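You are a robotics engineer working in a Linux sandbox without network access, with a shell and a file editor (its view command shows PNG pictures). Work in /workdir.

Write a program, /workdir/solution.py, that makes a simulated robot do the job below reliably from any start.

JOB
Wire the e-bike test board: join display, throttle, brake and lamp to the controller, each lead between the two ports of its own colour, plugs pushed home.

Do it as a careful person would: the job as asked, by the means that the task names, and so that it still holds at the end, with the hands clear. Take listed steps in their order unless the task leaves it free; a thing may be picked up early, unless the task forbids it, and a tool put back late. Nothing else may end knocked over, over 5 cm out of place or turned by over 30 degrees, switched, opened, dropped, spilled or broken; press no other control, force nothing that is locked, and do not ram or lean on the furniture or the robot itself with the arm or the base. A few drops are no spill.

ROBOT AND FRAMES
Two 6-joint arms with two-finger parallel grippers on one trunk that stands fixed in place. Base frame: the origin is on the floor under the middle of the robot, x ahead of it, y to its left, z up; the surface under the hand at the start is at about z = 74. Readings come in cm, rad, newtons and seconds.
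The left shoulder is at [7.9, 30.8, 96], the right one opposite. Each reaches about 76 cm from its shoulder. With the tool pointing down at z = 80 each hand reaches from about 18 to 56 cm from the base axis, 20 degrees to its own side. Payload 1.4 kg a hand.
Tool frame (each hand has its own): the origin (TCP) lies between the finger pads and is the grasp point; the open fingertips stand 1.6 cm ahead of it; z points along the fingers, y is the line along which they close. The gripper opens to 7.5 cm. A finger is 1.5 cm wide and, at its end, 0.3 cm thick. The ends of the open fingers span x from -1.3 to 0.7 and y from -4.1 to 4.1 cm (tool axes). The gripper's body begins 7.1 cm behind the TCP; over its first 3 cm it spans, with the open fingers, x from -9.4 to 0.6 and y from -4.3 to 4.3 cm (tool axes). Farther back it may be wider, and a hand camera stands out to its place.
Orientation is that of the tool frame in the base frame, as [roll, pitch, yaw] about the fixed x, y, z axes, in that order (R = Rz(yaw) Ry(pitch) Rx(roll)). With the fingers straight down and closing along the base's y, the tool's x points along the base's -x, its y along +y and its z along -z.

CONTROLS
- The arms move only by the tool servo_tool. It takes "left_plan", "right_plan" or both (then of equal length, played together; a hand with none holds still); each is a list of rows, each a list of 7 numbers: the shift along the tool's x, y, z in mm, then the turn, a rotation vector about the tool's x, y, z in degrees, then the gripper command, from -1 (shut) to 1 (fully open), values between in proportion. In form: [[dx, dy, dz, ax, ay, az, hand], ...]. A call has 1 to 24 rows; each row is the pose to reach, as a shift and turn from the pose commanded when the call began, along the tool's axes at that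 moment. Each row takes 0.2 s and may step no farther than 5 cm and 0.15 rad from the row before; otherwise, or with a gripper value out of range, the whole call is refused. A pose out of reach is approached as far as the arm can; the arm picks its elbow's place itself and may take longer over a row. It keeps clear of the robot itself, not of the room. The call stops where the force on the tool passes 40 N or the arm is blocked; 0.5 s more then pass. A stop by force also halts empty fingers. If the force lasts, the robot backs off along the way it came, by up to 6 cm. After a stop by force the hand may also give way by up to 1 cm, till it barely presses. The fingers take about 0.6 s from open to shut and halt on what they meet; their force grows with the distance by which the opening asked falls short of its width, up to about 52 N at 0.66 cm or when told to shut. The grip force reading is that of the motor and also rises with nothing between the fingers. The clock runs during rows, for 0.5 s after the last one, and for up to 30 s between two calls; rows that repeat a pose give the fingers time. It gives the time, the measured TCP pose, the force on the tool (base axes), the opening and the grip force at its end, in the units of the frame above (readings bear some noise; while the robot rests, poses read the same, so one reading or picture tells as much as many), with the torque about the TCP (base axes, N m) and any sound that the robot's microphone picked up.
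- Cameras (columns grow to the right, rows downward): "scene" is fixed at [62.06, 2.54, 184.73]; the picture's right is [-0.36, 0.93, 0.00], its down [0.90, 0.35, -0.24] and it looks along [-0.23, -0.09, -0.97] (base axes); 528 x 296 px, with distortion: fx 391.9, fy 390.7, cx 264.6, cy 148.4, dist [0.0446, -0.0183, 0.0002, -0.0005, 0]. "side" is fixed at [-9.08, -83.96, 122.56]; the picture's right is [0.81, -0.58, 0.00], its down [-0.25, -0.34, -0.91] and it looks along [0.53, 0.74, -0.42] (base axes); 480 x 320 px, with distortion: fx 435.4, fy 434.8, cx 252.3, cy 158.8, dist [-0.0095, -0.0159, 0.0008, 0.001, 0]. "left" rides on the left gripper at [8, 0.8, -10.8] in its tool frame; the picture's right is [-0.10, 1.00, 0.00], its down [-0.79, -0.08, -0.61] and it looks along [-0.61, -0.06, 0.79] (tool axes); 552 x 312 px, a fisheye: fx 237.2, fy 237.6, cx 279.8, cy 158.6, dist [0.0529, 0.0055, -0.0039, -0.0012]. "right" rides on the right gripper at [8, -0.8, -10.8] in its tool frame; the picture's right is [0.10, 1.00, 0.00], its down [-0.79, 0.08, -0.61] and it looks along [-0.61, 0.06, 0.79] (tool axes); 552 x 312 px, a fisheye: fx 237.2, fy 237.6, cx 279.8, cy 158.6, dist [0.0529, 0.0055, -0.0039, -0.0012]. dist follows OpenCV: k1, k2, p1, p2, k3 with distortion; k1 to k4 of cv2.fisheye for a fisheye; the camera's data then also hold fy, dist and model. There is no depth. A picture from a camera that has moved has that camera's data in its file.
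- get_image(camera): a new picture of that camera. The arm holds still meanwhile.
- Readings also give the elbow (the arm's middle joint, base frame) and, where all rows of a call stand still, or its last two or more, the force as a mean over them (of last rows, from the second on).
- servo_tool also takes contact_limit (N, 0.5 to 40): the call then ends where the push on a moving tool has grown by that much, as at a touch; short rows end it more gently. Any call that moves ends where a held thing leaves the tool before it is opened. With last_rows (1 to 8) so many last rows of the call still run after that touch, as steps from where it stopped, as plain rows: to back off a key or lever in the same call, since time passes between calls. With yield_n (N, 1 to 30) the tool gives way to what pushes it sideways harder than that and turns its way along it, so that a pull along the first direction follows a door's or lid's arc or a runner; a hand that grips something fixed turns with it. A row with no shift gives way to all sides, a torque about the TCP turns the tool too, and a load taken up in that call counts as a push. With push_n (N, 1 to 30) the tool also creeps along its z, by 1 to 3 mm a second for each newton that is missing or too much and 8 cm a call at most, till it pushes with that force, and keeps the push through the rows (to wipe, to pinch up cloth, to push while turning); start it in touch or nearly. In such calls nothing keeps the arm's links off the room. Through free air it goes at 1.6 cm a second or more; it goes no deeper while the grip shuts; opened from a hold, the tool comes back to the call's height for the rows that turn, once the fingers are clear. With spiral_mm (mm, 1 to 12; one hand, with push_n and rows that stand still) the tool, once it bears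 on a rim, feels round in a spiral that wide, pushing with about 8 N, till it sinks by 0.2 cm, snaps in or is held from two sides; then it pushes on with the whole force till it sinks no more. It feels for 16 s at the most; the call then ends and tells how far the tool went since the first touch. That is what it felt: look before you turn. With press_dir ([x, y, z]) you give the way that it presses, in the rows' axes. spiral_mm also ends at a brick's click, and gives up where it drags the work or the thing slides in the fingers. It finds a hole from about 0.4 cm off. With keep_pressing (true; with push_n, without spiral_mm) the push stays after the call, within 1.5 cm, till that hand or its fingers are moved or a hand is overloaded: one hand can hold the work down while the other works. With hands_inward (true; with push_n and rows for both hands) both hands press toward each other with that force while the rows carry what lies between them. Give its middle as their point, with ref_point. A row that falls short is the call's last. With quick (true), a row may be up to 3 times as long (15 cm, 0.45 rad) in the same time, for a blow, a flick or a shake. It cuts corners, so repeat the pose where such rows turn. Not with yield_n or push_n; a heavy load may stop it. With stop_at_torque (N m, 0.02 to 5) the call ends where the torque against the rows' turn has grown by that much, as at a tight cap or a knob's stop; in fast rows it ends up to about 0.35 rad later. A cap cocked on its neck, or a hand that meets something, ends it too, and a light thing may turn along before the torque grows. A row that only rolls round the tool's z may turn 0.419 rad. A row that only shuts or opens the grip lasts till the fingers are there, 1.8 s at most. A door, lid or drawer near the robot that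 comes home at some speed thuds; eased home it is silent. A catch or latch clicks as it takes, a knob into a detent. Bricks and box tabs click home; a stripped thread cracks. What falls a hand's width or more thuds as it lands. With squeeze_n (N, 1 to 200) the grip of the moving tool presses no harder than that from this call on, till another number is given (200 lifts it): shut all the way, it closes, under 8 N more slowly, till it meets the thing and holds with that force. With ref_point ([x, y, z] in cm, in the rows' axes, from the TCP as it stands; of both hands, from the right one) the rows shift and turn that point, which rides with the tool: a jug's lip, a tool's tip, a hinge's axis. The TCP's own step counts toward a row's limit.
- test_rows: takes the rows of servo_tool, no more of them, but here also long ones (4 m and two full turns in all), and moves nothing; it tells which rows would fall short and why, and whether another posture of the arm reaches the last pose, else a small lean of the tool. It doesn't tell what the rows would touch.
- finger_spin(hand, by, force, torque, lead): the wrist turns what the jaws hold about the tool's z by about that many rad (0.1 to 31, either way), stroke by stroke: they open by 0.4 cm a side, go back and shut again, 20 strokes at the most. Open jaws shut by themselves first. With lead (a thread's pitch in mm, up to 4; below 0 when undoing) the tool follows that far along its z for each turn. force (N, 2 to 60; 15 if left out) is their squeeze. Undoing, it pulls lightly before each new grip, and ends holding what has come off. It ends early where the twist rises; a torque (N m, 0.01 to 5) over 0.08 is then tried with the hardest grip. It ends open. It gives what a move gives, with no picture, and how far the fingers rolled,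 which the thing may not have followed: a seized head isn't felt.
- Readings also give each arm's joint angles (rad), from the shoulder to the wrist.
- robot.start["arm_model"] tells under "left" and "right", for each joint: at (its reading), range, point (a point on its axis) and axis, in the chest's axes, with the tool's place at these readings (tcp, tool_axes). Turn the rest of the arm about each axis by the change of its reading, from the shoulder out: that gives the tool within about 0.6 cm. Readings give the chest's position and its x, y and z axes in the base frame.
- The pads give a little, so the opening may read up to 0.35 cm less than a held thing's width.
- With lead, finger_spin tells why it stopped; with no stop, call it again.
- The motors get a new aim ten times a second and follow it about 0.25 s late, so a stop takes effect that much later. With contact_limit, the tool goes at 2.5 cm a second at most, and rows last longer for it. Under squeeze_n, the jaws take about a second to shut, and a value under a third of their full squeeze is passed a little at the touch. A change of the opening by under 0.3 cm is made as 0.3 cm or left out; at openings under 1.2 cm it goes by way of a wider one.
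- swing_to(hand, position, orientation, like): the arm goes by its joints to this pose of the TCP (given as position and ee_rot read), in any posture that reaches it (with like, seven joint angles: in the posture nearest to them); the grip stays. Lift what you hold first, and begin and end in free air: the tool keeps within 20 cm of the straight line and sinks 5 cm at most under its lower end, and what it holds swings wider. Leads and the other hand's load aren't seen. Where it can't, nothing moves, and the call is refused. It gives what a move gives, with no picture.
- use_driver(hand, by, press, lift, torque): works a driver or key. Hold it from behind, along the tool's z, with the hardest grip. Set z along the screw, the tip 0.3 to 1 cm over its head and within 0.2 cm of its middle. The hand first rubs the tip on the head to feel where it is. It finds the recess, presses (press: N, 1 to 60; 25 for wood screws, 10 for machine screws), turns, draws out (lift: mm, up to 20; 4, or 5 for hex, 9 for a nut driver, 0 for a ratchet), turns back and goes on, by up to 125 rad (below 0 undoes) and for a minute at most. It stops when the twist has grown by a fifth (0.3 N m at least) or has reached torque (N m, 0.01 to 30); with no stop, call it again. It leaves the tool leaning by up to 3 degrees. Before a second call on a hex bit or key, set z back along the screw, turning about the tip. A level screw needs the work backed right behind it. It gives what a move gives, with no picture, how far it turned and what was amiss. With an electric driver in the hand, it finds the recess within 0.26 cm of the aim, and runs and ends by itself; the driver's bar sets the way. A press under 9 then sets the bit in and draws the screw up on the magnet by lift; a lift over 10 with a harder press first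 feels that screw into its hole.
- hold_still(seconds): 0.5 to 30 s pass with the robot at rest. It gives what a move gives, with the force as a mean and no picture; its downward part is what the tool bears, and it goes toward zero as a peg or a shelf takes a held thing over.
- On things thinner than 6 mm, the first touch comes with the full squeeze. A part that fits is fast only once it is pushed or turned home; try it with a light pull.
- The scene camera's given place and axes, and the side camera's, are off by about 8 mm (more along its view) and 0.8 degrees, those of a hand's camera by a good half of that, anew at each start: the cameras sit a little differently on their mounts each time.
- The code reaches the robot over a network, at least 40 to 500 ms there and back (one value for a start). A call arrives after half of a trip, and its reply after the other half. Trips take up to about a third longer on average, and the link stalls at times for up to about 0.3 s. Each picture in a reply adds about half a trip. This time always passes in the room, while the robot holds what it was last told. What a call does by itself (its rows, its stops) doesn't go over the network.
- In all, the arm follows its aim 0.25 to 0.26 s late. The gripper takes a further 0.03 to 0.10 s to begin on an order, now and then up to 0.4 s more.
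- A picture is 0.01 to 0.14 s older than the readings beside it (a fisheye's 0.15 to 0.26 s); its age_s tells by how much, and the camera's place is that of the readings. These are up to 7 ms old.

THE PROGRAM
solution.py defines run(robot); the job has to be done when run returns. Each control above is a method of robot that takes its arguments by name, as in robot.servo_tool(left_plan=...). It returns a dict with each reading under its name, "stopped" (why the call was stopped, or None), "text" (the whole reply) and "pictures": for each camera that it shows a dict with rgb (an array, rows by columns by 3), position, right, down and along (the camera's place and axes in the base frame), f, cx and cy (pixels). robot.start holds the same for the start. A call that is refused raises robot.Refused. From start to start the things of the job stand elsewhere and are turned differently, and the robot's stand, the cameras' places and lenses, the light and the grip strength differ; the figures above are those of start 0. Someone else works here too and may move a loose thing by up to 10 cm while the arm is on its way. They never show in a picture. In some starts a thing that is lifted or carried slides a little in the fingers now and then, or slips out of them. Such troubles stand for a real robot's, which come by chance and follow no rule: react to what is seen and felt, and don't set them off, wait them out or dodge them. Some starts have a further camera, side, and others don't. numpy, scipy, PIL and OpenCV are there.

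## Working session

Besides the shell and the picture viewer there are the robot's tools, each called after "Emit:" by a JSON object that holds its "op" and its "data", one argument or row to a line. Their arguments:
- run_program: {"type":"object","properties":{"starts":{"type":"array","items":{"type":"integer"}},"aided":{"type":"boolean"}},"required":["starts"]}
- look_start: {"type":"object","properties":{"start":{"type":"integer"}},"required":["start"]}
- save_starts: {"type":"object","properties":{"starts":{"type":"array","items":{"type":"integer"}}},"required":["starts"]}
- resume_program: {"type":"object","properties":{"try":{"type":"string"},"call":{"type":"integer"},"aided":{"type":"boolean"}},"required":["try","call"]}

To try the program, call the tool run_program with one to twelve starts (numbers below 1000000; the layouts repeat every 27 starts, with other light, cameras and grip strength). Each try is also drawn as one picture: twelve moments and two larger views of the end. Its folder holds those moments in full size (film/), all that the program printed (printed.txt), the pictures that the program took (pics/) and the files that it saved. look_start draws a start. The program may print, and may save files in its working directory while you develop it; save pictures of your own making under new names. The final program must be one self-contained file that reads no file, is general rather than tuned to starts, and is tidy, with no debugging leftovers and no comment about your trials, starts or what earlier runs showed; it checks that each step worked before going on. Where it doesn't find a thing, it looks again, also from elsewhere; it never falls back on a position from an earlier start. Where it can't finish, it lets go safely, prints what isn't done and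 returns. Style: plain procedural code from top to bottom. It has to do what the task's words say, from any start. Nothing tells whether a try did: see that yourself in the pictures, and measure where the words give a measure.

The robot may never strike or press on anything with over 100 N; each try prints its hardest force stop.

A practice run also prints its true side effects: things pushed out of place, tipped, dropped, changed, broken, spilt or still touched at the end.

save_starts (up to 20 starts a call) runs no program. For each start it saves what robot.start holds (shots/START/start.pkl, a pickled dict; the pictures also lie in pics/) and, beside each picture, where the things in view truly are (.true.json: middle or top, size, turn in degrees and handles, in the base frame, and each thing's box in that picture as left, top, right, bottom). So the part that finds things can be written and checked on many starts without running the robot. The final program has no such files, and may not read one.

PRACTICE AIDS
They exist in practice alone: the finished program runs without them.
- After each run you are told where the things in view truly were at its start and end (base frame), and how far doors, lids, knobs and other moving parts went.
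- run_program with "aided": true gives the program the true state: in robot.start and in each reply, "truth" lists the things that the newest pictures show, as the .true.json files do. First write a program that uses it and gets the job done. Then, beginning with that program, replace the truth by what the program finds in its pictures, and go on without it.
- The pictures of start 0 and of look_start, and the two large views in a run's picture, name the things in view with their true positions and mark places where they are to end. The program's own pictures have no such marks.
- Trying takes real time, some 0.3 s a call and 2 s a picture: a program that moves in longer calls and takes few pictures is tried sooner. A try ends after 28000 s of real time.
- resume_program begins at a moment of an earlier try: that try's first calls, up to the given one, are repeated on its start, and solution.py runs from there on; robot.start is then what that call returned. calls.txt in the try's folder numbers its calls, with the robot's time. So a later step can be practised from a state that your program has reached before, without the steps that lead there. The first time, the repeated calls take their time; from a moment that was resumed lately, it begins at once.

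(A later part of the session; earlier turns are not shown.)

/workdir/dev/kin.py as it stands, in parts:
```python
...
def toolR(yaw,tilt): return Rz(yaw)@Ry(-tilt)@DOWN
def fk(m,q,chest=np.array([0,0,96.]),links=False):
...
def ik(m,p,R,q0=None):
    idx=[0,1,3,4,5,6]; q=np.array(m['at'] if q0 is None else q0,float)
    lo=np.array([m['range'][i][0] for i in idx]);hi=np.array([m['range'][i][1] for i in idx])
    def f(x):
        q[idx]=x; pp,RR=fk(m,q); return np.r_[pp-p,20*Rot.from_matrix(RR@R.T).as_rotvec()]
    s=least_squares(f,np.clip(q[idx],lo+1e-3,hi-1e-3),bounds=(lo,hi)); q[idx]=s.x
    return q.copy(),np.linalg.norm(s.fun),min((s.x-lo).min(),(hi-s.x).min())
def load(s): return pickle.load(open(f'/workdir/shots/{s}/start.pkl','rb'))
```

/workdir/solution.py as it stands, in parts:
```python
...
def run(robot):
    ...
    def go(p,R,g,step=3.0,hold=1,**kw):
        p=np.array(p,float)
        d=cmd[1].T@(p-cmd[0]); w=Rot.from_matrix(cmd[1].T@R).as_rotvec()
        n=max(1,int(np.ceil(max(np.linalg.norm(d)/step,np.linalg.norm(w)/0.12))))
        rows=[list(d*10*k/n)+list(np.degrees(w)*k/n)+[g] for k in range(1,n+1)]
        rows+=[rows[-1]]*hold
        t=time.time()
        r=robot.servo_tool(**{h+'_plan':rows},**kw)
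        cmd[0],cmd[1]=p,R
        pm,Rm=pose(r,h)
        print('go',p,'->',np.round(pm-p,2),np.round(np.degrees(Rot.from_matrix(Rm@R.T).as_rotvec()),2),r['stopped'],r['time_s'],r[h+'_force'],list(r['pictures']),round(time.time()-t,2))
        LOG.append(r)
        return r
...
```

View /workdir/v/a.png

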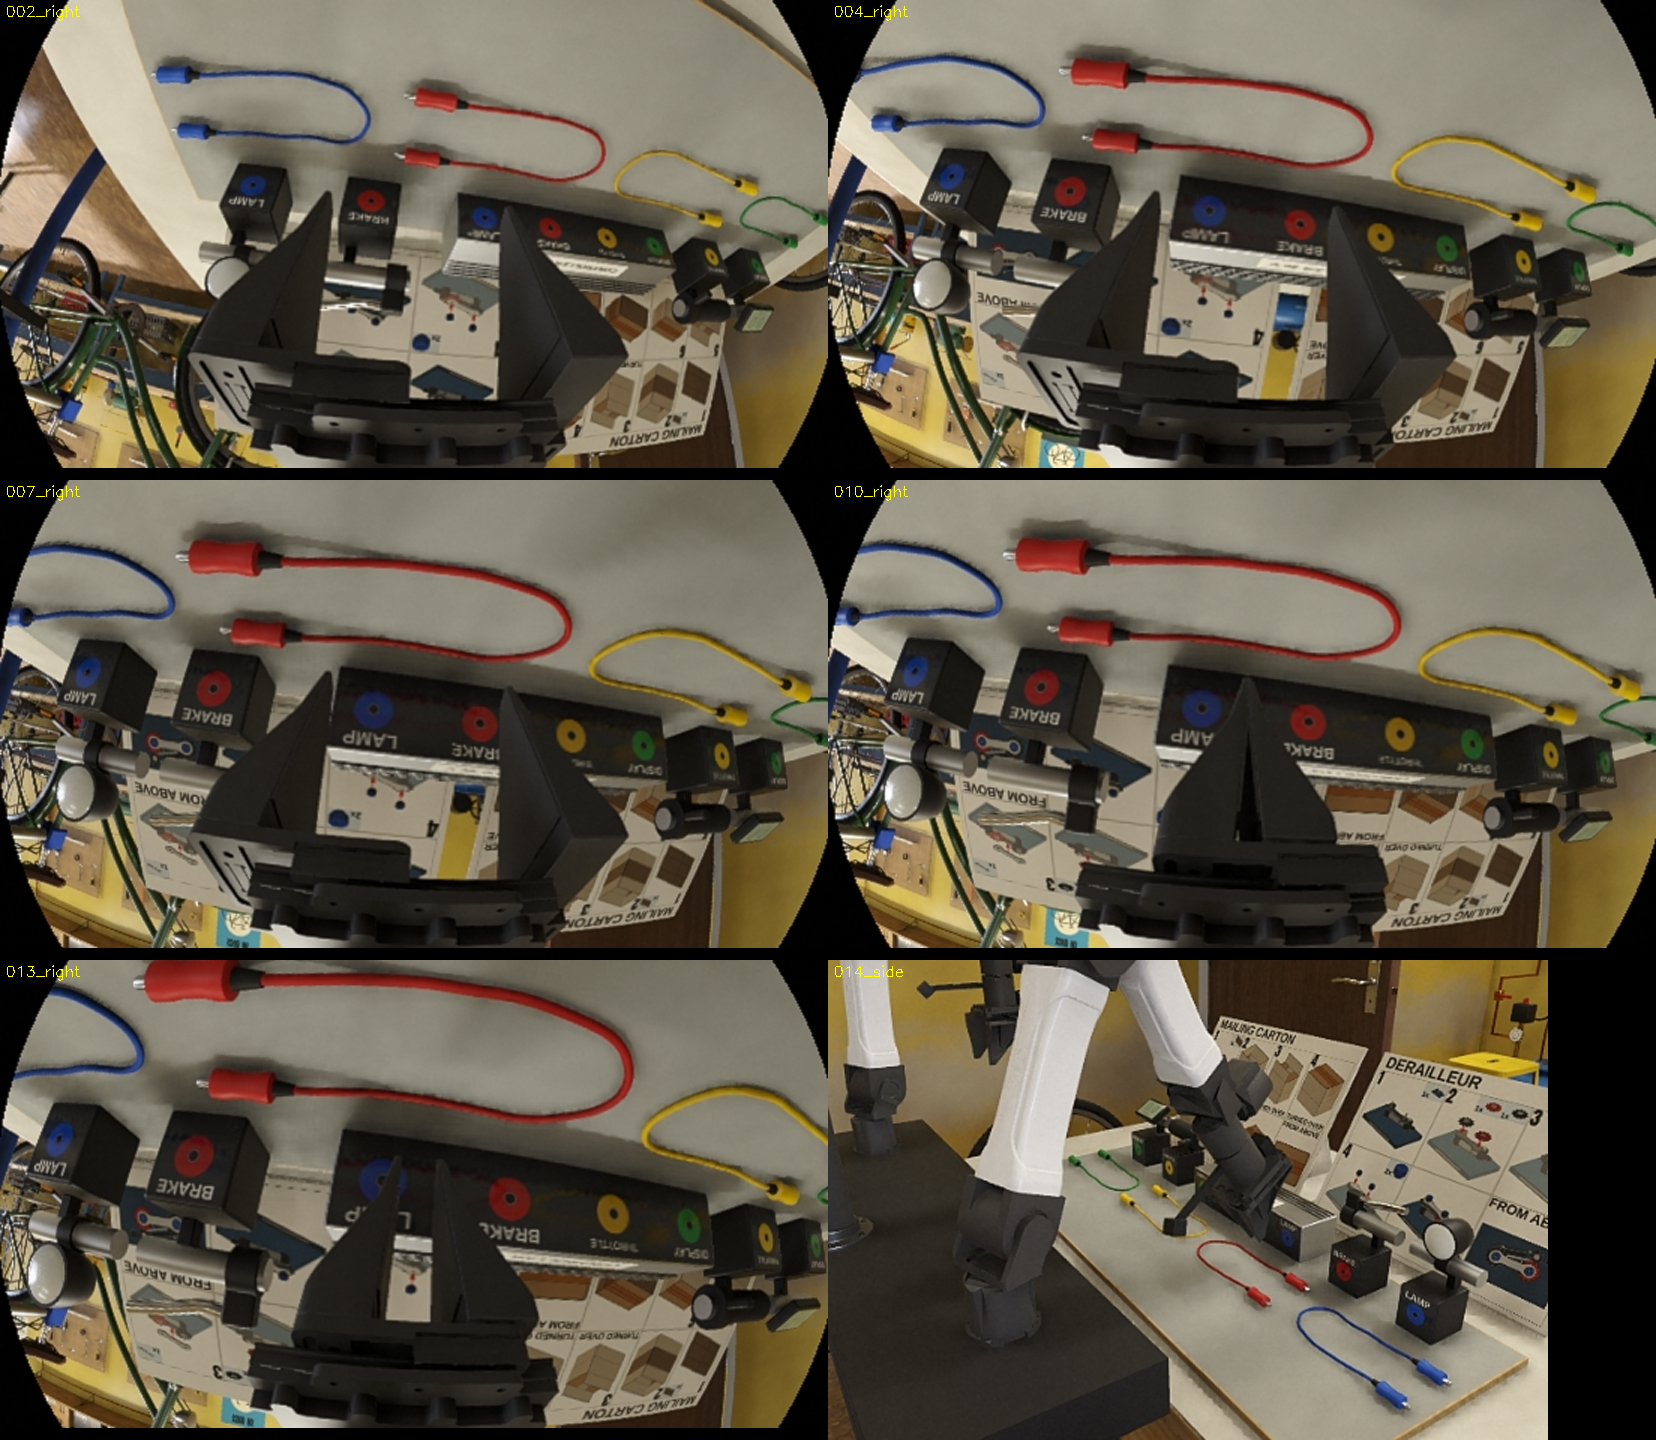

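View /workdir/v/b.png

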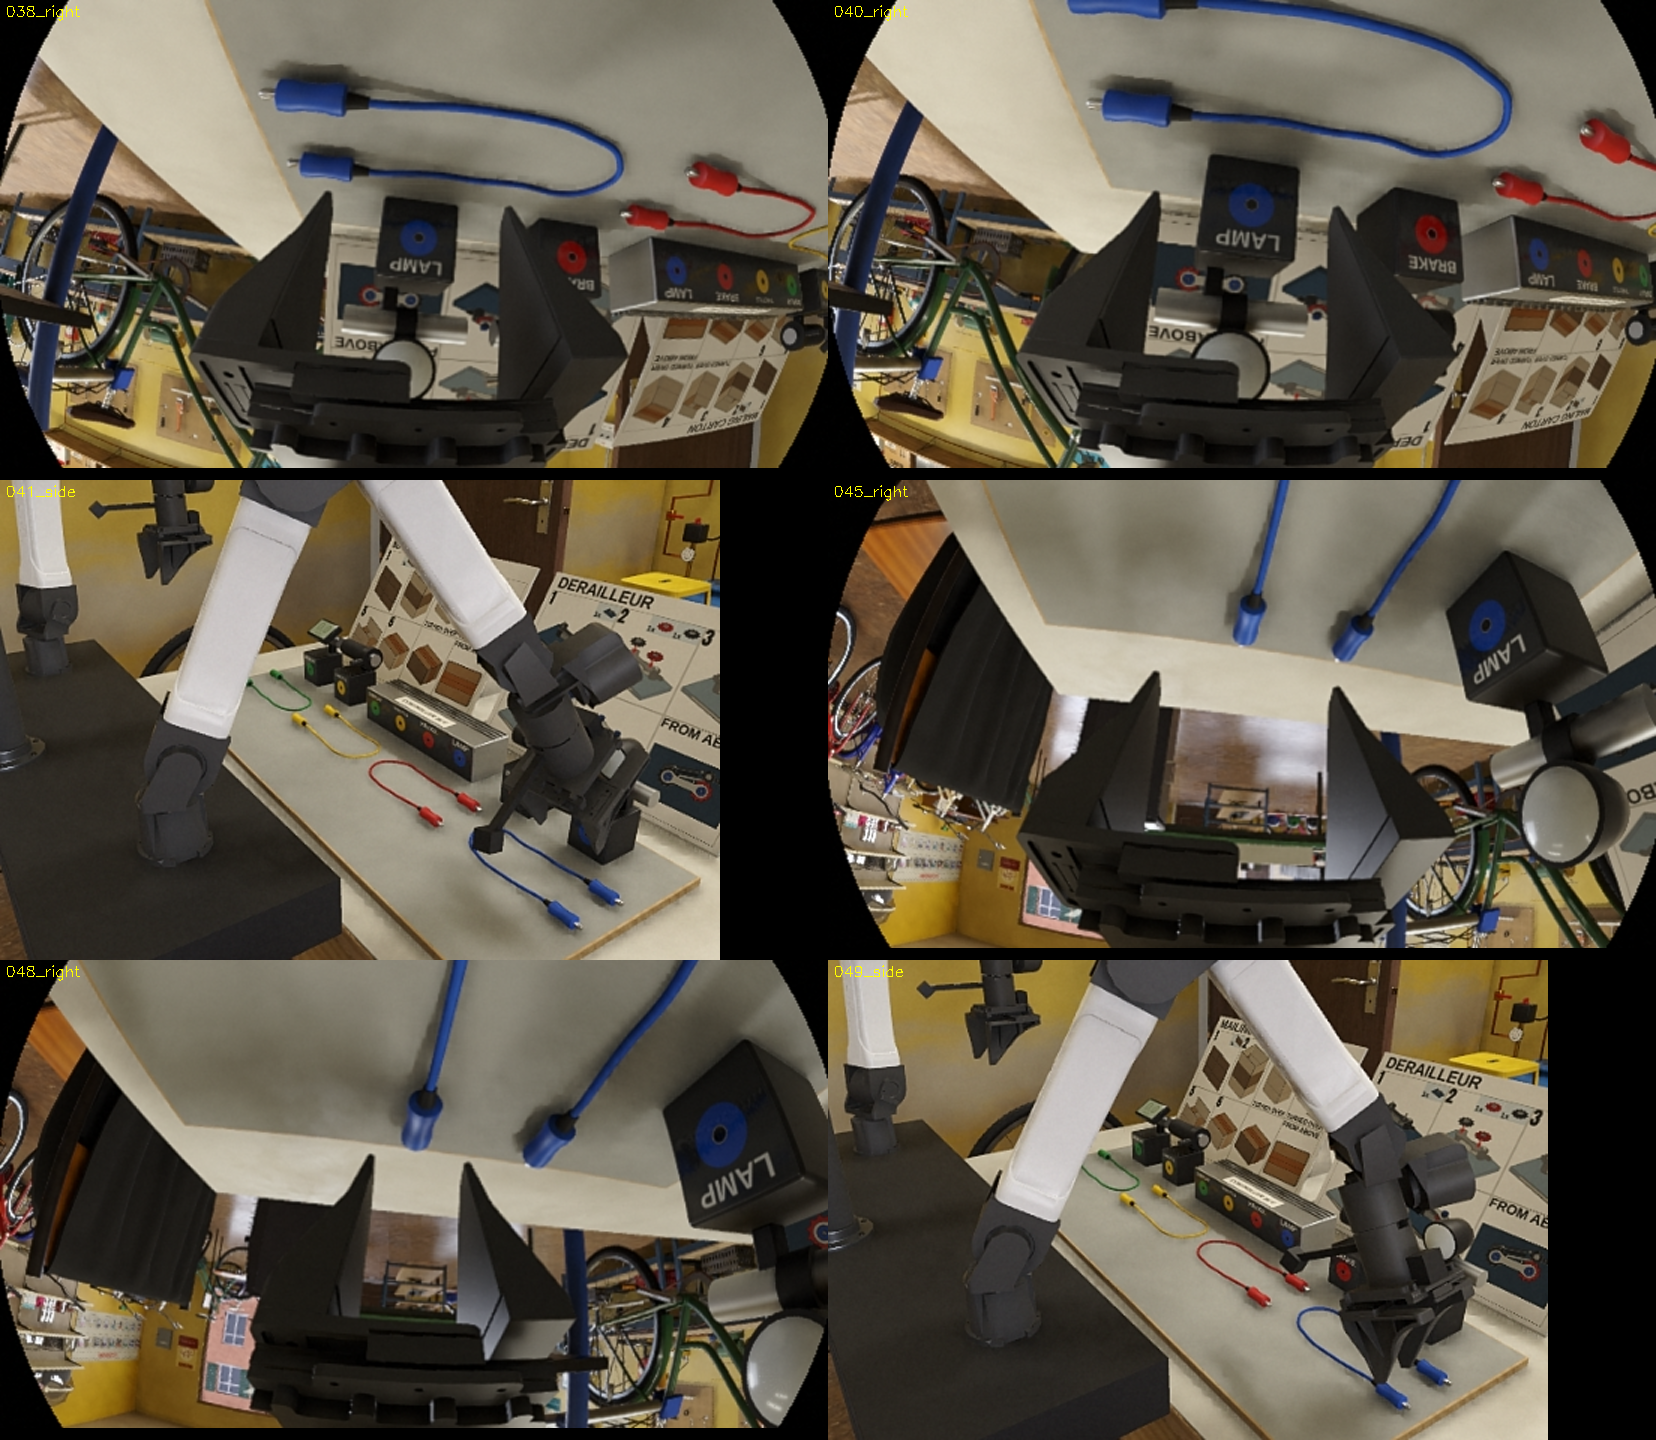

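```bash
cd /workdir; P=runs/003_start0/pics; python3 - <<'EOF'
import cv2,numpy as np
P='runs/003_start0/pics/'
def c(f,x,y,w=110,h=70,s=7): return cv2.resize(cv2.imread(P+f)[y:y+h,x:x+w],None,fx=s,fy=s,interpolation=cv2.INTER_NEAREST)
M=np.vstack([np.hstack([c('007_right.png',105,20),c('007_right.png',205,120)]),np.hstack([c('048_right.png',240,70),c('048_right.png',435,75)])])
cv2.imwrite('v/a.png',M)
EOF
cat > dev/j.py <<'EOF'
from kin import *
import re
np.set_printoptions(precision=2,suppress=True,linewidth=200)
d=load(0); m=d['arm_model']['right']
L=pickle.load(open('../runs/003_start0/log.pkl','rb'))
L=[r for r in L if 'time_s' in r]
cm=[([35,-30,92],0,20),([38,-20,84],0,30),([42,-20,81],0,35),([42,-20,81],0,35),([46,-20,80],0,35)]+[([46,-20-.1*k,80],0,35) for k in range(1,7)]+[([46,-20.6,80+.1*k],0,35) for k in range(1,7)]+[([46,-20.6,80.6-.1*k],0,35) for k in range(1,7)]+[([40,-46,82],0,35),([45,-46,81],0,35),([39,-46,86],0,30),([39,-48,83],-90,30),([38.7,-51,79],-90,30),([38.7,-51,90],-45,30)]
idx=[0,1,3,4,5,6];qp=np.array(m['at'])
for r,(p,y,t) in zip(L,cm):
    q=np.array(r['right_joint angles']); qc,e,_=ik(m,np.array(p),toolR(y,t),q)
    pf,Rf=fk(m,q)
    print(r['time_s'],'move',np.degrees(qc-qp)[idx],'err',np.degrees(q-qc)[idx],'fk-read',pf-r['right_position']);qp=qc
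EOF
cd dev; python3 j.py
```

```text
1.5 move [-11.51 -10.33  22.58 -32.12   0.67 -11.09] err [ 0.17  1.41 -1.12  1.52 -0.21  0.68] fk-read [ 0.05 -0.02  0.03]
3.9 move [ 19.99  10.9   11.37 -30.75   9.84  17.48] err [ 0.01 -0.49 -0.92  1.1  -0.94 -0.81] fk-read [ 0.01  0.   -0.01]
5.8 move [ -1.59   9.63  -1.07 -13.67   0.59  -2.24] err [ 0.51 -0.84  0.27  1.77 -0.9   0.68] fk-read [-0.01  0.01 -0.03]
8.9 move [ 0. -0. -0.  0.  0.  0.] err [ 0.39 -0.84  0.15  1.48 -0.9   0.68] fk-read [ 0.02 -0.01  0.02]
11.5 move [-2.04  8.07 -9.12  0.75 -1.13 -1.72] err [ 0.14 -1.    0.96  0.5   0.12  0.8 ] fk-read [-0.01 -0.02 -0.03]
13.5 move [-0.15 -0.05  0.08 -0.06 -0.09 -0.13] err [ 0.18 -0.96  0.76  0.56  0.2   0.82] fk-read [ 0.05 -0.04  0.02]
14.8 move [-0.16 -0.05  0.08 -0.05 -0.09 -0.13] err [ 0.34 -0.91  0.68  0.61  0.29  0.83] fk-read [-0.    0.03  0.02]
16.0 move [-0.16 -0.05  0.08 -0.05 -0.09 -0.13] err [ 0.32 -0.86  0.6   0.66  0.38  0.85] fk-read [-0.01 -0.02  0.01]
17.2 move [-0.16 -0.05  0.08 -0.05 -0.09 -0.13] err [ 0.36 -0.82  0.52  0.72  0.46  0.92] fk-read [-0.01  0.01 -0.01]
18.4 move [-0.16 -0.05  0.08 -0.05 -0.09 -0.13] err [ 0.35 -0.77  0.39  0.77  0.55  0.82] fk-read [0.03 0.01 0.03]
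19.6 move [-0.16 -0.05  0.08 -0.05 -0.09 -0.13] err [ 0.5  -0.73  0.31  0.82  0.52  0.95] fk-read [0.01 0.06 0.02]
20.8 move [ 0.   -0.16 -0.06  0.22 -0.    0.  ] err [ 0.39 -0.57  0.37  0.61  0.52  0.84] fk-read [-0.   -0.    0.02]
22.0 move [-0.   -0.16 -0.06  0.22 -0.    0.  ] err [ 0.39 -0.41  0.43  0.39  0.52  0.84] fk-read [-0.02  0.04  0.01]
23.2 move [-0.   -0.16 -0.06  0.22 -0.   -0.  ] err [ 0.39 -0.25  0.49  0.17  0.52  0.84] fk-read [-0.03  0.04  0.  ]
24.4 move [-0.   -0.16 -0.06  0.22 -0.   -0.  ] err [ 0.39 -0.09  0.55 -0.05  0.52  0.84] fk-read [-0.04  0.04 -0.02]
25.6 move [ 0.   -0.16 -0.06  0.22  0.   -0.  ] err [ 0.39  0.07  0.49 -0.27  0.52  0.84] fk-read [0.02 0.06 0.04]
26.9 move [ 0.   -0.16 -0.06  0.22  0.   -0.  ] err [ 0.27  0.23  0.55 -0.49  0.52  0.84] fk-read [ 0.02 -0.03  0.01]
28.1 move [-0.    0.16  0.06 -0.22 -0.    0.  ] err [ 0.27  0.07  0.49 -0.27  0.52  0.84] fk-read [ 0.01 -0.03 -0.  ]
29.4 move [ 0.    0.16  0.06 -0.22  0.   -0.  ] err [ 0.27 -0.09  0.43 -0.05  0.52  0.84] fk-read [ 0.   -0.02 -0.  ]
30.6 move [ 0.    0.16  0.06 -0.22  0.    0.  ] err [ 0.27 -0.25  0.37  0.17  0.52  0.78] fk-read [-0.01 -0.03 -0.  ]
31.8 move [-0.    0.16  0.06 -0.22 -0.   -0.  ] err [ 0.27 -0.41  0.31  0.39  0.52  0.78] fk-read [-0.01 -0.03  0.01]
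33.0 move [ 0.    0.16  0.06 -0.22  0.    0.  ] err [ 0.27 -0.57  0.25  0.61  0.52  0.78] fk-read [-0.02 -0.02  0.01]
34.2 move [ 0.    0.16  0.06 -0.22  0.    0.  ] err [ 0.27 -0.61  0.19  0.82  0.52  0.78] fk-read [-0.06 -0.03 -0.06]
37.0 move [-45.12  -8.2    5.59   5.32 -25.28 -37.77] err [ 0.18  0.37  0.8  -0.77  1.22  1.02] fk-read [-0.04  0.03 -0.05]
38.9 move [  3.87   9.14 -10.56   0.51   2.04   3.41] err [-0.07 -1.26  1.16 -0.6  -0.7  -0.67] fk-read [-0.05 -0.04 -0.03]
41.5 move [ -3.49 -13.93   3.58  15.85   0.3   -4.31] err [ 0.44  0.98 -0.7  -1.43 -0.65  0.84] fk-read [ 0.    0.04 -0.04]
45.3 move [ 7.07 11.78 -9.88 12.5  41.74 90.66] err [-0.33 -1.23  1.16 -1.04 -1.08 -1.3 ] fk-read [ 0.   -0.    0.03]
47.8 move [-4.53  6.44  1.17 -9.86 -1.05 -4.94] err [ 0.35 -1.25 -0.01  0.62  0.09  0.83] fk-read [ 0.   -0.02  0.  ]
51.2 move [ -4.35 -18.83  -0.19   4.33 -19.62 -47.7 ] err [ 0.52  1.19  1.27 -1.13  1.2   1.03] fk-read [0.02 0.02 0.01]
```

View /workdir/v/a.png

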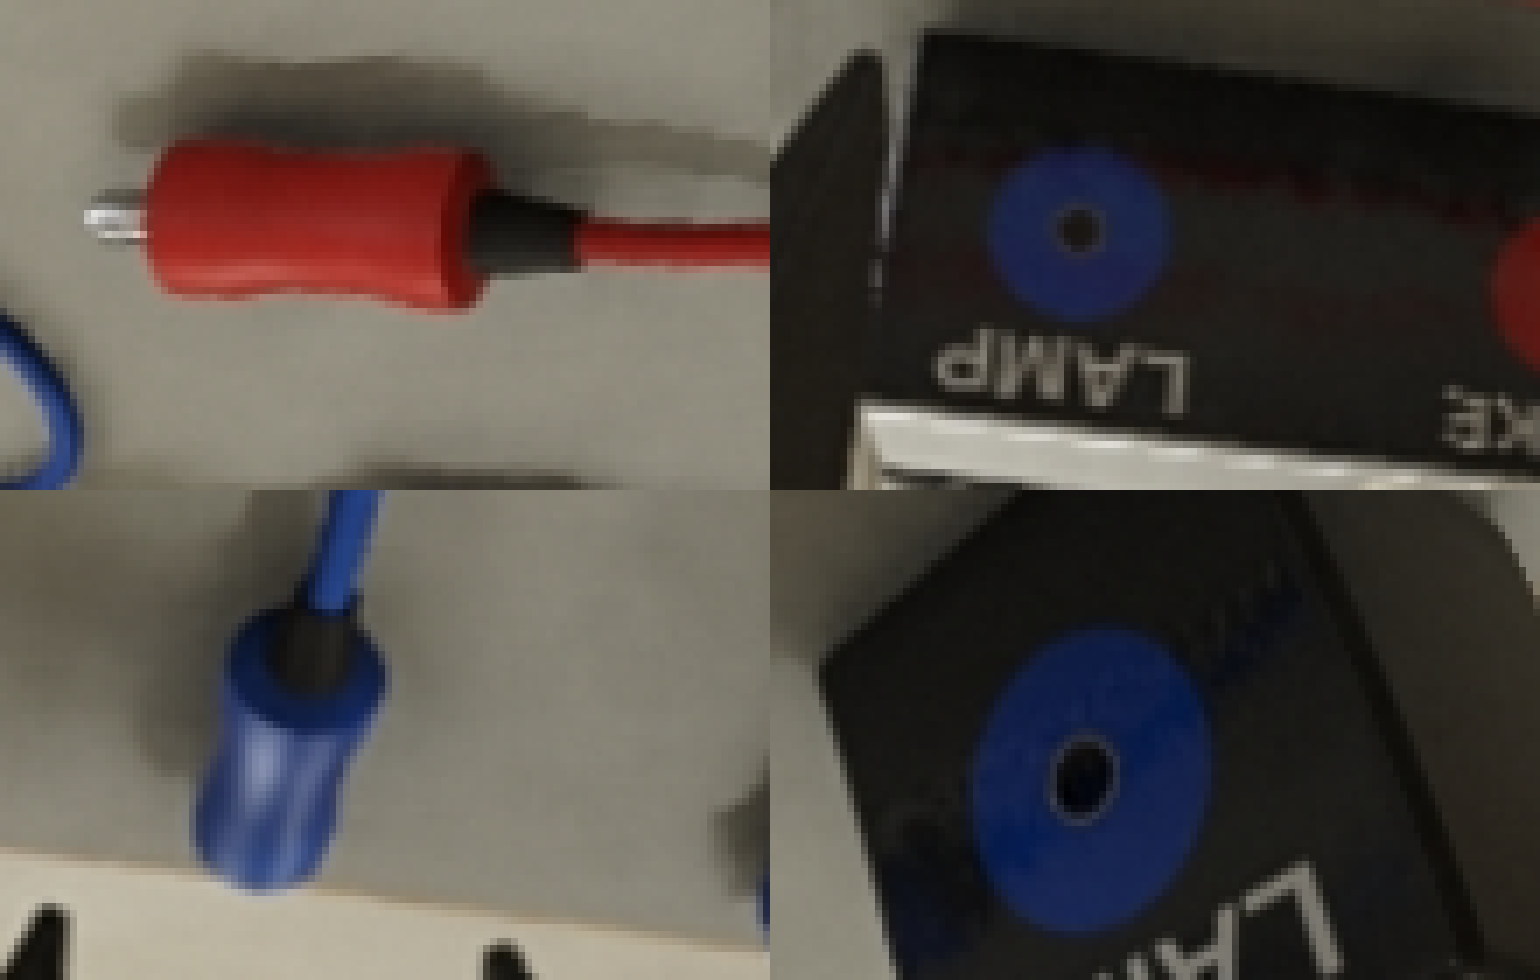

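```bash
cd /workdir; python3 - <<'EOF'
import cv2,numpy as np
ims=[]
for s in range(27):
    im=cv2.resize(cv2.imread(f'shots/{s}/pics/000_{"right" if s%2 else "left"}.png')[:230],None,fx=0.72,fy=0.72,interpolation=cv2.INTER_AREA); cv2.putText(im,str(s),(5,20),0,0.6,(0,255,255),2); ims.append(im)
ims.append(ims[0]*0)
cv2.imwrite('v/a.png',np.vstack([np.hstack(ims[4*r:4*r+4]) for r in range(7)]))
import pickle
for s in range(0,27,3):
    d=pickle.load(open(f'shots/{s}/start.pkl','rb'))
    for h in ('left','right'):
        p=d['pictures'][h]
        from scipy.spatial.transform import Rotation as Rot
        R=Rot.from_euler('xyz',d[h+'_ee_rot']).as_matrix()
        print(s,h,p['f'],p['fy'],p['cx'],p['cy'],p['dist'],p['rgb'].shape,p['model'],np.round(R.T@(p['position']-d[h+'_position']),2),np.round(R.T@p['along'],3),np.round(R.T@p['right'],3))
EOF
```

```text
0 left 237.2 237.6 279.8 158.6 [ 0.0529  0.0055 -0.0039 -0.0012] (312, 552, 3) fisheye [  8.03   0.67 -10.77] [-0.611 -0.059  0.79 ] [-0.097  0.995 -0.001]
0 right 237.2 237.6 279.8 158.6 [ 0.0529  0.0055 -0.0039 -0.0012] (312, 552, 3) fisheye [  7.93  -0.76 -10.8 ] [-0.61   0.059  0.79 ] [0.099 0.995 0.002]
3 left 237.2 237.6 279.8 158.6 [ 0.0529  0.0055 -0.0039 -0.0012] (312, 552, 3) fisheye [  8.03   0.84 -10.72] [-0.611 -0.058  0.789] [-0.097  0.995 -0.002]
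3 right 237.2 237.6 279.8 158.6 [ 0.0529  0.0055 -0.0039 -0.0012] (312, 552, 3) fisheye [  7.96  -0.8  -10.78] [-0.609  0.061  0.791] [ 0.099  0.995 -0.001]
6 left 237.2 237.6 279.8 158.6 [ 0.0529  0.0055 -0.0039 -0.0012] (312, 552, 3) fisheye [  7.92   0.72 -10.75] [-0.61  -0.059  0.79 ] [-0.097  0.995 -0.002]
6 right 237.2 237.6 279.8 158.6 [ 0.0529  0.0055 -0.0039 -0.0012] (312, 552, 3) fisheye [  8.    -0.73 -10.79] [-0.609  0.061  0.791] [ 0.099  0.995 -0.001]
9 left 237.2 237.6 279.8 158.6 [ 0.0529  0.0055 -0.0039 -0.0012] (312, 552, 3) fisheye [  8.02   0.73 -10.75] [-0.609 -0.06   0.791] [-0.1    0.995 -0.001]
9 right 237.2 237.6 279.8 158.6 [ 0.0529  0.0055 -0.0039 -0.0012] (312, 552, 3) fisheye [  7.94  -0.78 -10.79] [-0.61  0.06  0.79] [ 0.097  0.995 -0.001]
12 left 237.2 237.6 279.8 158.6 [ 0.0529  0.0055 -0.0039 -0.0012] (312, 552, 3) fisheye [  8.06   0.77 -10.76] [-0.609 -0.06   0.79 ] [-0.097  0.995  0.001]
12 right 237.2 237.6 279.8 158.6 [ 0.0529  0.0055 -0.0039 -0.0012] (312, 552, 3) fisheye [  7.94  -0.79 -10.78] [-0.609  0.059  0.791] [0.097 0.995 0.   ]
15 left 237.2 237.6 279.8 158.6 [ 0.0529  0.0055 -0.0039 -0.0012] (312, 552, 3) fisheye [  8.01   0.72 -10.76] [-0.61 -0.06  0.79] [-0.097  0.995  0.001]
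15 right 237.2 237.6 279.8 158.6 [ 0.0529  0.0055 -0.0039 -0.0012] (312, 552, 3) fisheye [  7.94  -0.74 -10.8 ] [-0.609  0.059  0.791] [0.097 0.995 0.   ]
18 left 237.2 237.6 279.8 158.6 [ 0.0529  0.0055 -0.0039 -0.0012] (312, 552, 3) fisheye [  7.95   0.68 -10.77] [-0.607 -0.06   0.792] [-0.097  0.995  0.001]
18 right 237.2 237.6 279.8 158.6 [ 0.0529  0.0055 -0.0039 -0.0012] (312, 552, 3) fisheye [  7.96  -0.76 -10.79] [-0.608  0.058  0.792] [0.096 0.995 0.   ]
21 left 237.2 237.6 279.8 158.6 [ 0.0529  0.0055 -0.0039 -0.0012] (312, 552, 3) fisheye [  8.06   0.8  -10.75] [-0.609 -0.061  0.791] [-0.098  0.995  0.002]
21 right 237.2 237.6 279.8 158.6 [ 0.0529  0.0055 -0.0039 -0.0012] (312, 552, 3) fisheye [  7.93  -0.8  -10.77] [-0.609  0.059  0.791] [0.098 0.995 0.002]
24 left 237.2 237.6 279.8 158.6 [ 0.0529  0.0055 -0.0039 -0.0012] (312, 552, 3) fisheye [  7.99   0.73 -10.76] [-0.607 -0.06   0.793] [-0.098  0.995  0.001]
24 right 237.2 237.6 279.8 158.6 [ 0.0529  0.0055 -0.0039 -0.0012] (312, 552, 3) fisheye [  7.95  -0.76 -10.8 ] [-0.609  0.058  0.791] [0.096 0.995 0.001]
```

View /workdir/v/a.png

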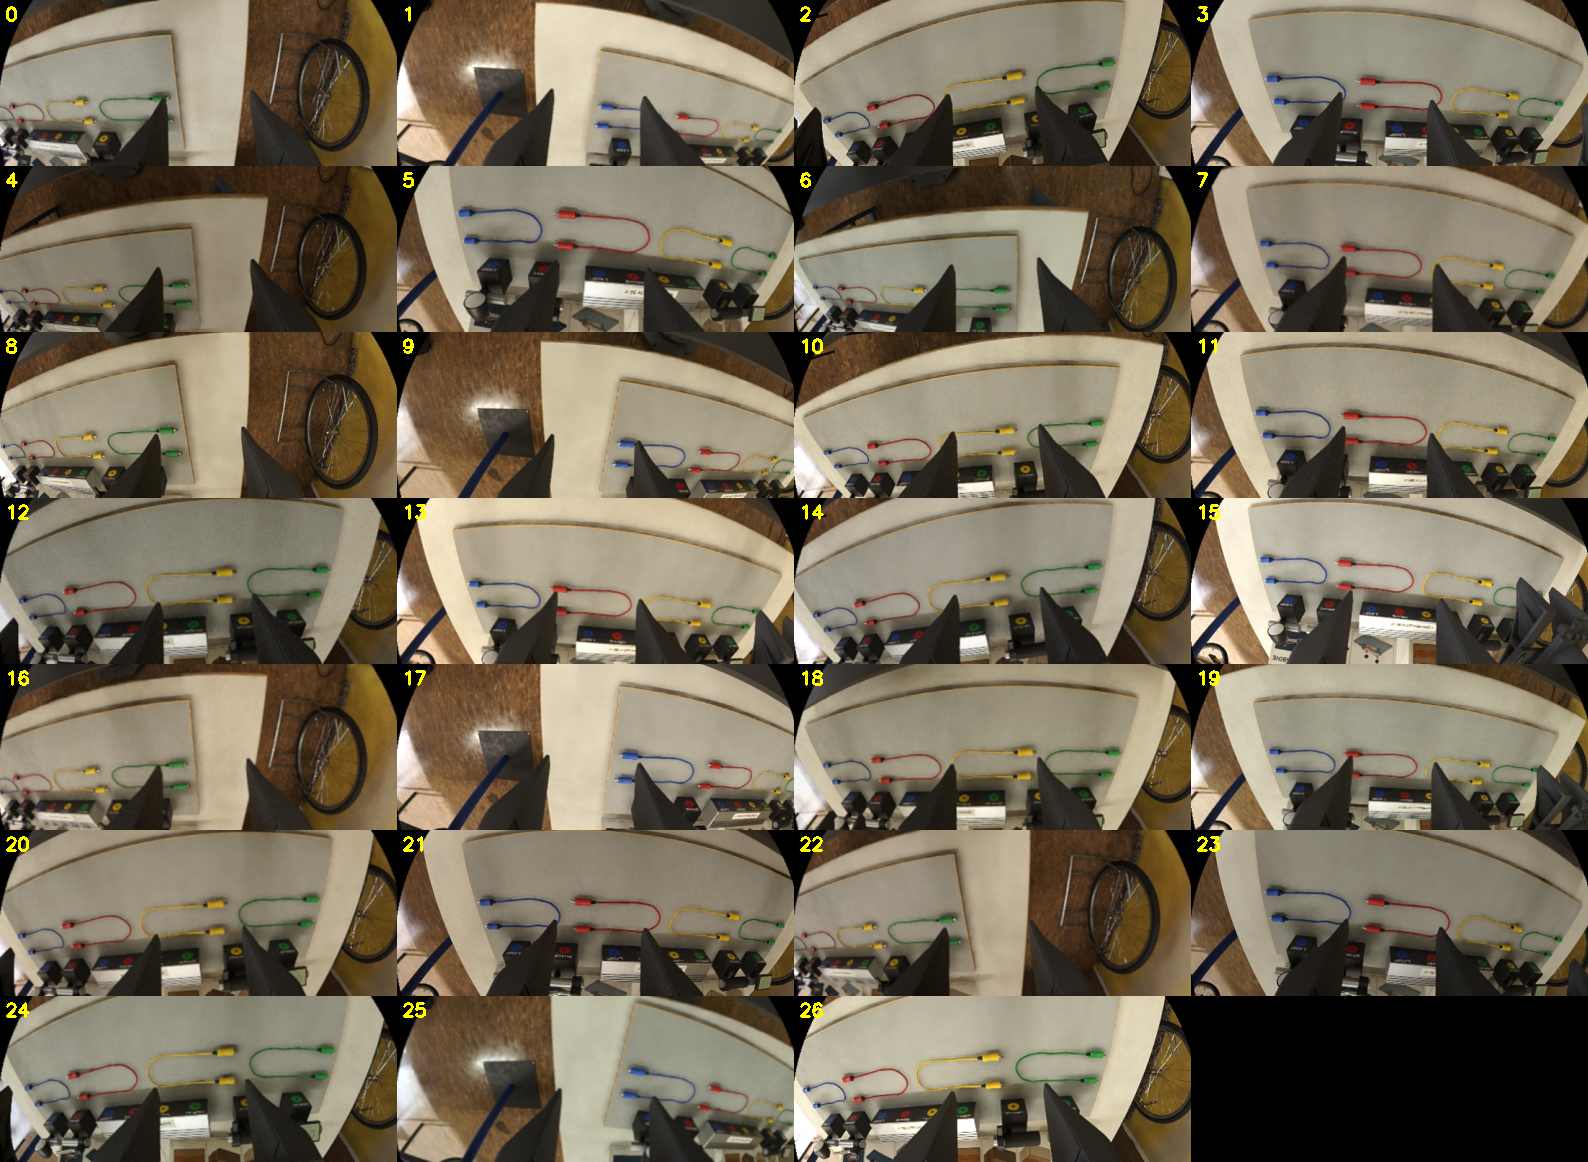

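```bash
cd /workdir; cat > dev/vis.py <<'EOF'
import numpy as np, cv2, json
from kin import *
from scipy.ndimage import map_coordinates
def loadview(f):
    c=json.load(open(f[:-4]+'.json')); c['rgb']=cv2.imread(f)[:,:,::-1].copy(); return mk(c)
def mk(c):
    c=dict(c); R=np.array([c['right'],c['down'],c['along']],float).T; U,_,V=np.linalg.svd(R); c['R']=U@V; c['p']=np.array(c['position'],float); return c
def proj(c,P,R=None,p=None):
    R=c['R'] if R is None else R; p=c['p'] if p is None else p
    X=(np.asarray(P,float)-p)@R; k=c['dist']
    if c['model']=='fisheye':
        r=np.hypot(X[...,0],X[...,1])+1e-12; t=np.arctan2(r,X[...,2]); t2=t*t
        s=t*(1+t2*(k[0]+t2*(k[1]+t2*(k[2]+t2*k[3]))))/r; x=X[...,0]*s;y=X[...,1]*s
    else:
        a=X[...,0]/X[...,2];b=X[...,1]/X[...,2];r2=a*a+b*b;s=1+r2*(k[0]+r2*(k[1]+r2*k[4]))
        x=a*s+2*k[2]*a*b+k[3]*(r2+2*a*a);y=b*s+k[2]*(r2+2*b*b)+2*k[3]*a*b
    return np.stack([c['f']*x+c['cx'],c['fy']*y+c['cy']],-1)
def rays(c,uv,R=None):
    R=c['R'] if R is None else R; uv=np.asarray(uv,float); k=c['dist']
    x=(uv[...,0]-c['cx'])/c['f'];y=(uv[...,1]-c['cy'])/c['fy'];r=np.hypot(x,y)+1e-12;t=r.copy()
    if c['model']=='fisheye':
        for _ in range(8): t2=t*t; t=r/(1+t2*(k[0]+t2*(k[1]+t2*(k[2]+t2*k[3]))))
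        D=np.stack([x/r*np.sin(t),y/r*np.sin(t),np.cos(t)],-1)
    else:
        for _ in range(8): t2=t*t; t=r/(1+t2*(k[0]+t2*(k[1]+t2*k[4])))
        D=np.stack([x/r*t,y/r*t,np.ones_like(t)],-1); D/=np.linalg.norm(D,axis=-1,keepdims=True)
    return D@R.T
def masks(rgb):
    h=cv2.cvtColor(rgb,cv2.COLOR_RGB2HSV).astype(int);H,S,V=h[...,0]*2,h[...,1],h[...,2]
    return dict(r=((H<16)|(H>340))&(S>130)&(V>55),y=(H>34)&(H<62)&(S>140)&(V>70),g=(H>100)&(H<165)&(S>100)&(V>40),b=(H>205)&(H<250)&(S>90)&(V>50))
EOF
cat > dev/blob.py <<'EOF'
from vis import *
np.set_printoptions(precision=1,suppress=True,linewidth=200)
for n in ['000','002','004','007','013','038','040','045','048']:
    c=loadview(f'../runs/003_start0/pics/{n}_right.png'); M=masks(c['rgb']); out=[]
    for k,m in M.items():
        cs,_=cv2.findContours(m.astype(np.uint8),cv2.RETR_EXTERNAL,cv2.CHAIN_APPROX_NONE)
        for ct in cs:
            a=cv2.contourArea(ct)
            if a<20 or len(ct)<6: continue
            e=cv2.fitEllipse(ct); 
            if abs(a/(np.pi/4*e[1][0]*e[1][1])-1)<0.08 and e[1][0]/e[1][1]>0.3:
                d=rays(c,e[0]); t=(78.2-c['p'][2])/d[2]; t2=(52-c['p'][0])/d[0]
                out.append(f"{k}({e[0][0]:.1f},{e[0][1]:.1f}) {e[1][1]:.0f} {c['p']+t2*d}")
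    print(n,c['p'],'\n   '.join(out))
EOF
cd dev; python3 blob.py
```

```text
000 [ 23.5 -24.7 108. ] r(315.7,181.3) 14 [ 52.  -14.8  77. ]
   y(429.7,195.7) 11 [52.   9.1 79.6]
   g(465.0,200.0) 11 [52.  19.  80.8]
   g(387.4,190.4) 12 [52.  -0.7 78.5]
   b(274.9,175.4) 14 [ 52.  -22.2  76.2]
   b(145.6,154.9) 14 [ 52.  -48.3  73.3]
002 [ 24.1 -30.6  99.5] r(366.5,152.1) 17 [ 52.  -15.   78.5]
   r(246.8,133.9) 18 [ 52.  -33.7  76.8]
   y(474.0,170.8) 12 [52.   8.1 80.5]
   y(404.3,158.4) 14 [52.  -8.1 79.1]
   y(474.2,146.1) 15 [52.  11.7 74.3]
   g(503.5,176.4) 9 [52.  17.6 81.3]
   g(435.5,163.1) 13 [52.  -1.6 79.5]
   b(45.8,273.1) 16 [ 52.  -59.1 101.6]
   b(279.9,228.9) 8 [ 52.  -28.3  91. ]
   b(322.6,145.1) 17 [ 52.  -22.1  77.8]
   b(168.0,123.5) 17 [ 52.  -46.7  75.6]
004 [ 26.  -20.7  89.9] r(314.3,149.5) 22 [ 52.  -14.3  77.8]
   r(160.9,127.4) 22 [ 52.  -34.   76.3]
   y(92.6,229.5) 11 [ 52.  -40.4  90.2]
   y(463.2,174.2) 15 [52.   9.9 79.7]
   y(368.0,157.9) 19 [52.  -7.1 78.4]
   g(412.1,164.9) 18 [52.  -0.3 78.8]
   b(36.2,241.3) 15 [ 52.  -50.1  93.6]
   b(227.7,218.5) 10 [ 52.  -23.9  86.8]
   b(253.8,140.5) 21 [ 52.  -21.8  77.3]
   b(81.9,117.4) 20 [ 52.  -47.7  75.3]
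007 [ 28.7 -20.5  85.6] r(319.5,162.3) 24 [ 52.  -14.5  78. ]
   r(142.1,139.0) 24 [ 52.  -34.2  76.7]
   y(480.7,183.7) 17 [52.   9.4 79.6]
   y(380.2,170.4) 22 [52.  -7.4 78.5]
   g(428.3,176.3) 20 [52.  -0.5 78.9]
   b(36.6,239.4) 15 [ 52.  -47.5  90.1]
   b(224.7,227.0) 10 [ 52.  -23.7  85.2]
   b(248.7,153.1) 25 [ 52.  -22.   77.5]
   b(58.4,127.7) 21 [ 52.  -48.   75.7]
013 [ 32.8 -20.7  84.5] r(339.3,159.1) 29 [ 52.  -14.4  78. ]
   r(128.8,130.7) 29 [ 52.  -34.2  76.7]
   y(510.2,184.8) 18 [52.   9.1 79.6]
   y(408.1,169.1) 25 [52.  -7.3 78.5]
   b(36.9,237.3) 15 [ 52.  -43.8  88.6]
   b(39.2,118.9) 24 [ 52.  -48.5  75.6]
038 [ 27.  -46.4  85.9] r(483.0,184.3) 17 [ 52.  -15.6  79.4]
   r(380.6,171.3) 22 [ 52.  -33.3  78.4]
   y(507.6,187.2) 15 [52.  -9.2 79.7]
   b(81.1,252.5) 17 [ 52.  -68.2  91.2]
   b(450.5,180.1) 19 [ 52.  -22.4  79. ]
   b(278.6,158.6) 24 [ 52.  -45.5  77.8]
040 [ 32.2 -46.7  85.5] r(504.0,175.2) 18 [ 52.  -15.8  79.3]
   r(401.6,156.0) 27 [ 52.  -33.   78.3]
   y(86.3,261.7) 32 [ 52.  -62.3  91. ]
   y(526.3,179.8) 16 [52.  -9.5 79.7]
   b(67.4,245.3) 17 [ 52.  -64.8  90. ]
   b(473.4,168.7) 20 [ 52.  -22.3  78.9]
   b(281.6,136.5) 30 [ 52.  -45.2  77.6]
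045 [ 37.9 -35.6  88.7] b(439.9,293.5) 17 [ 52.  -51.5  92.4]
   b(439.1,96.7) 34 [ 52.  -47.8  77. ]
048 [ 38.2 -38.5  85. ] b(446.9,298.0) 17 [ 52.  -53.7  89.2]
   b(480.4,116.4) 43 [ 52.  -47.8  77.4]
```

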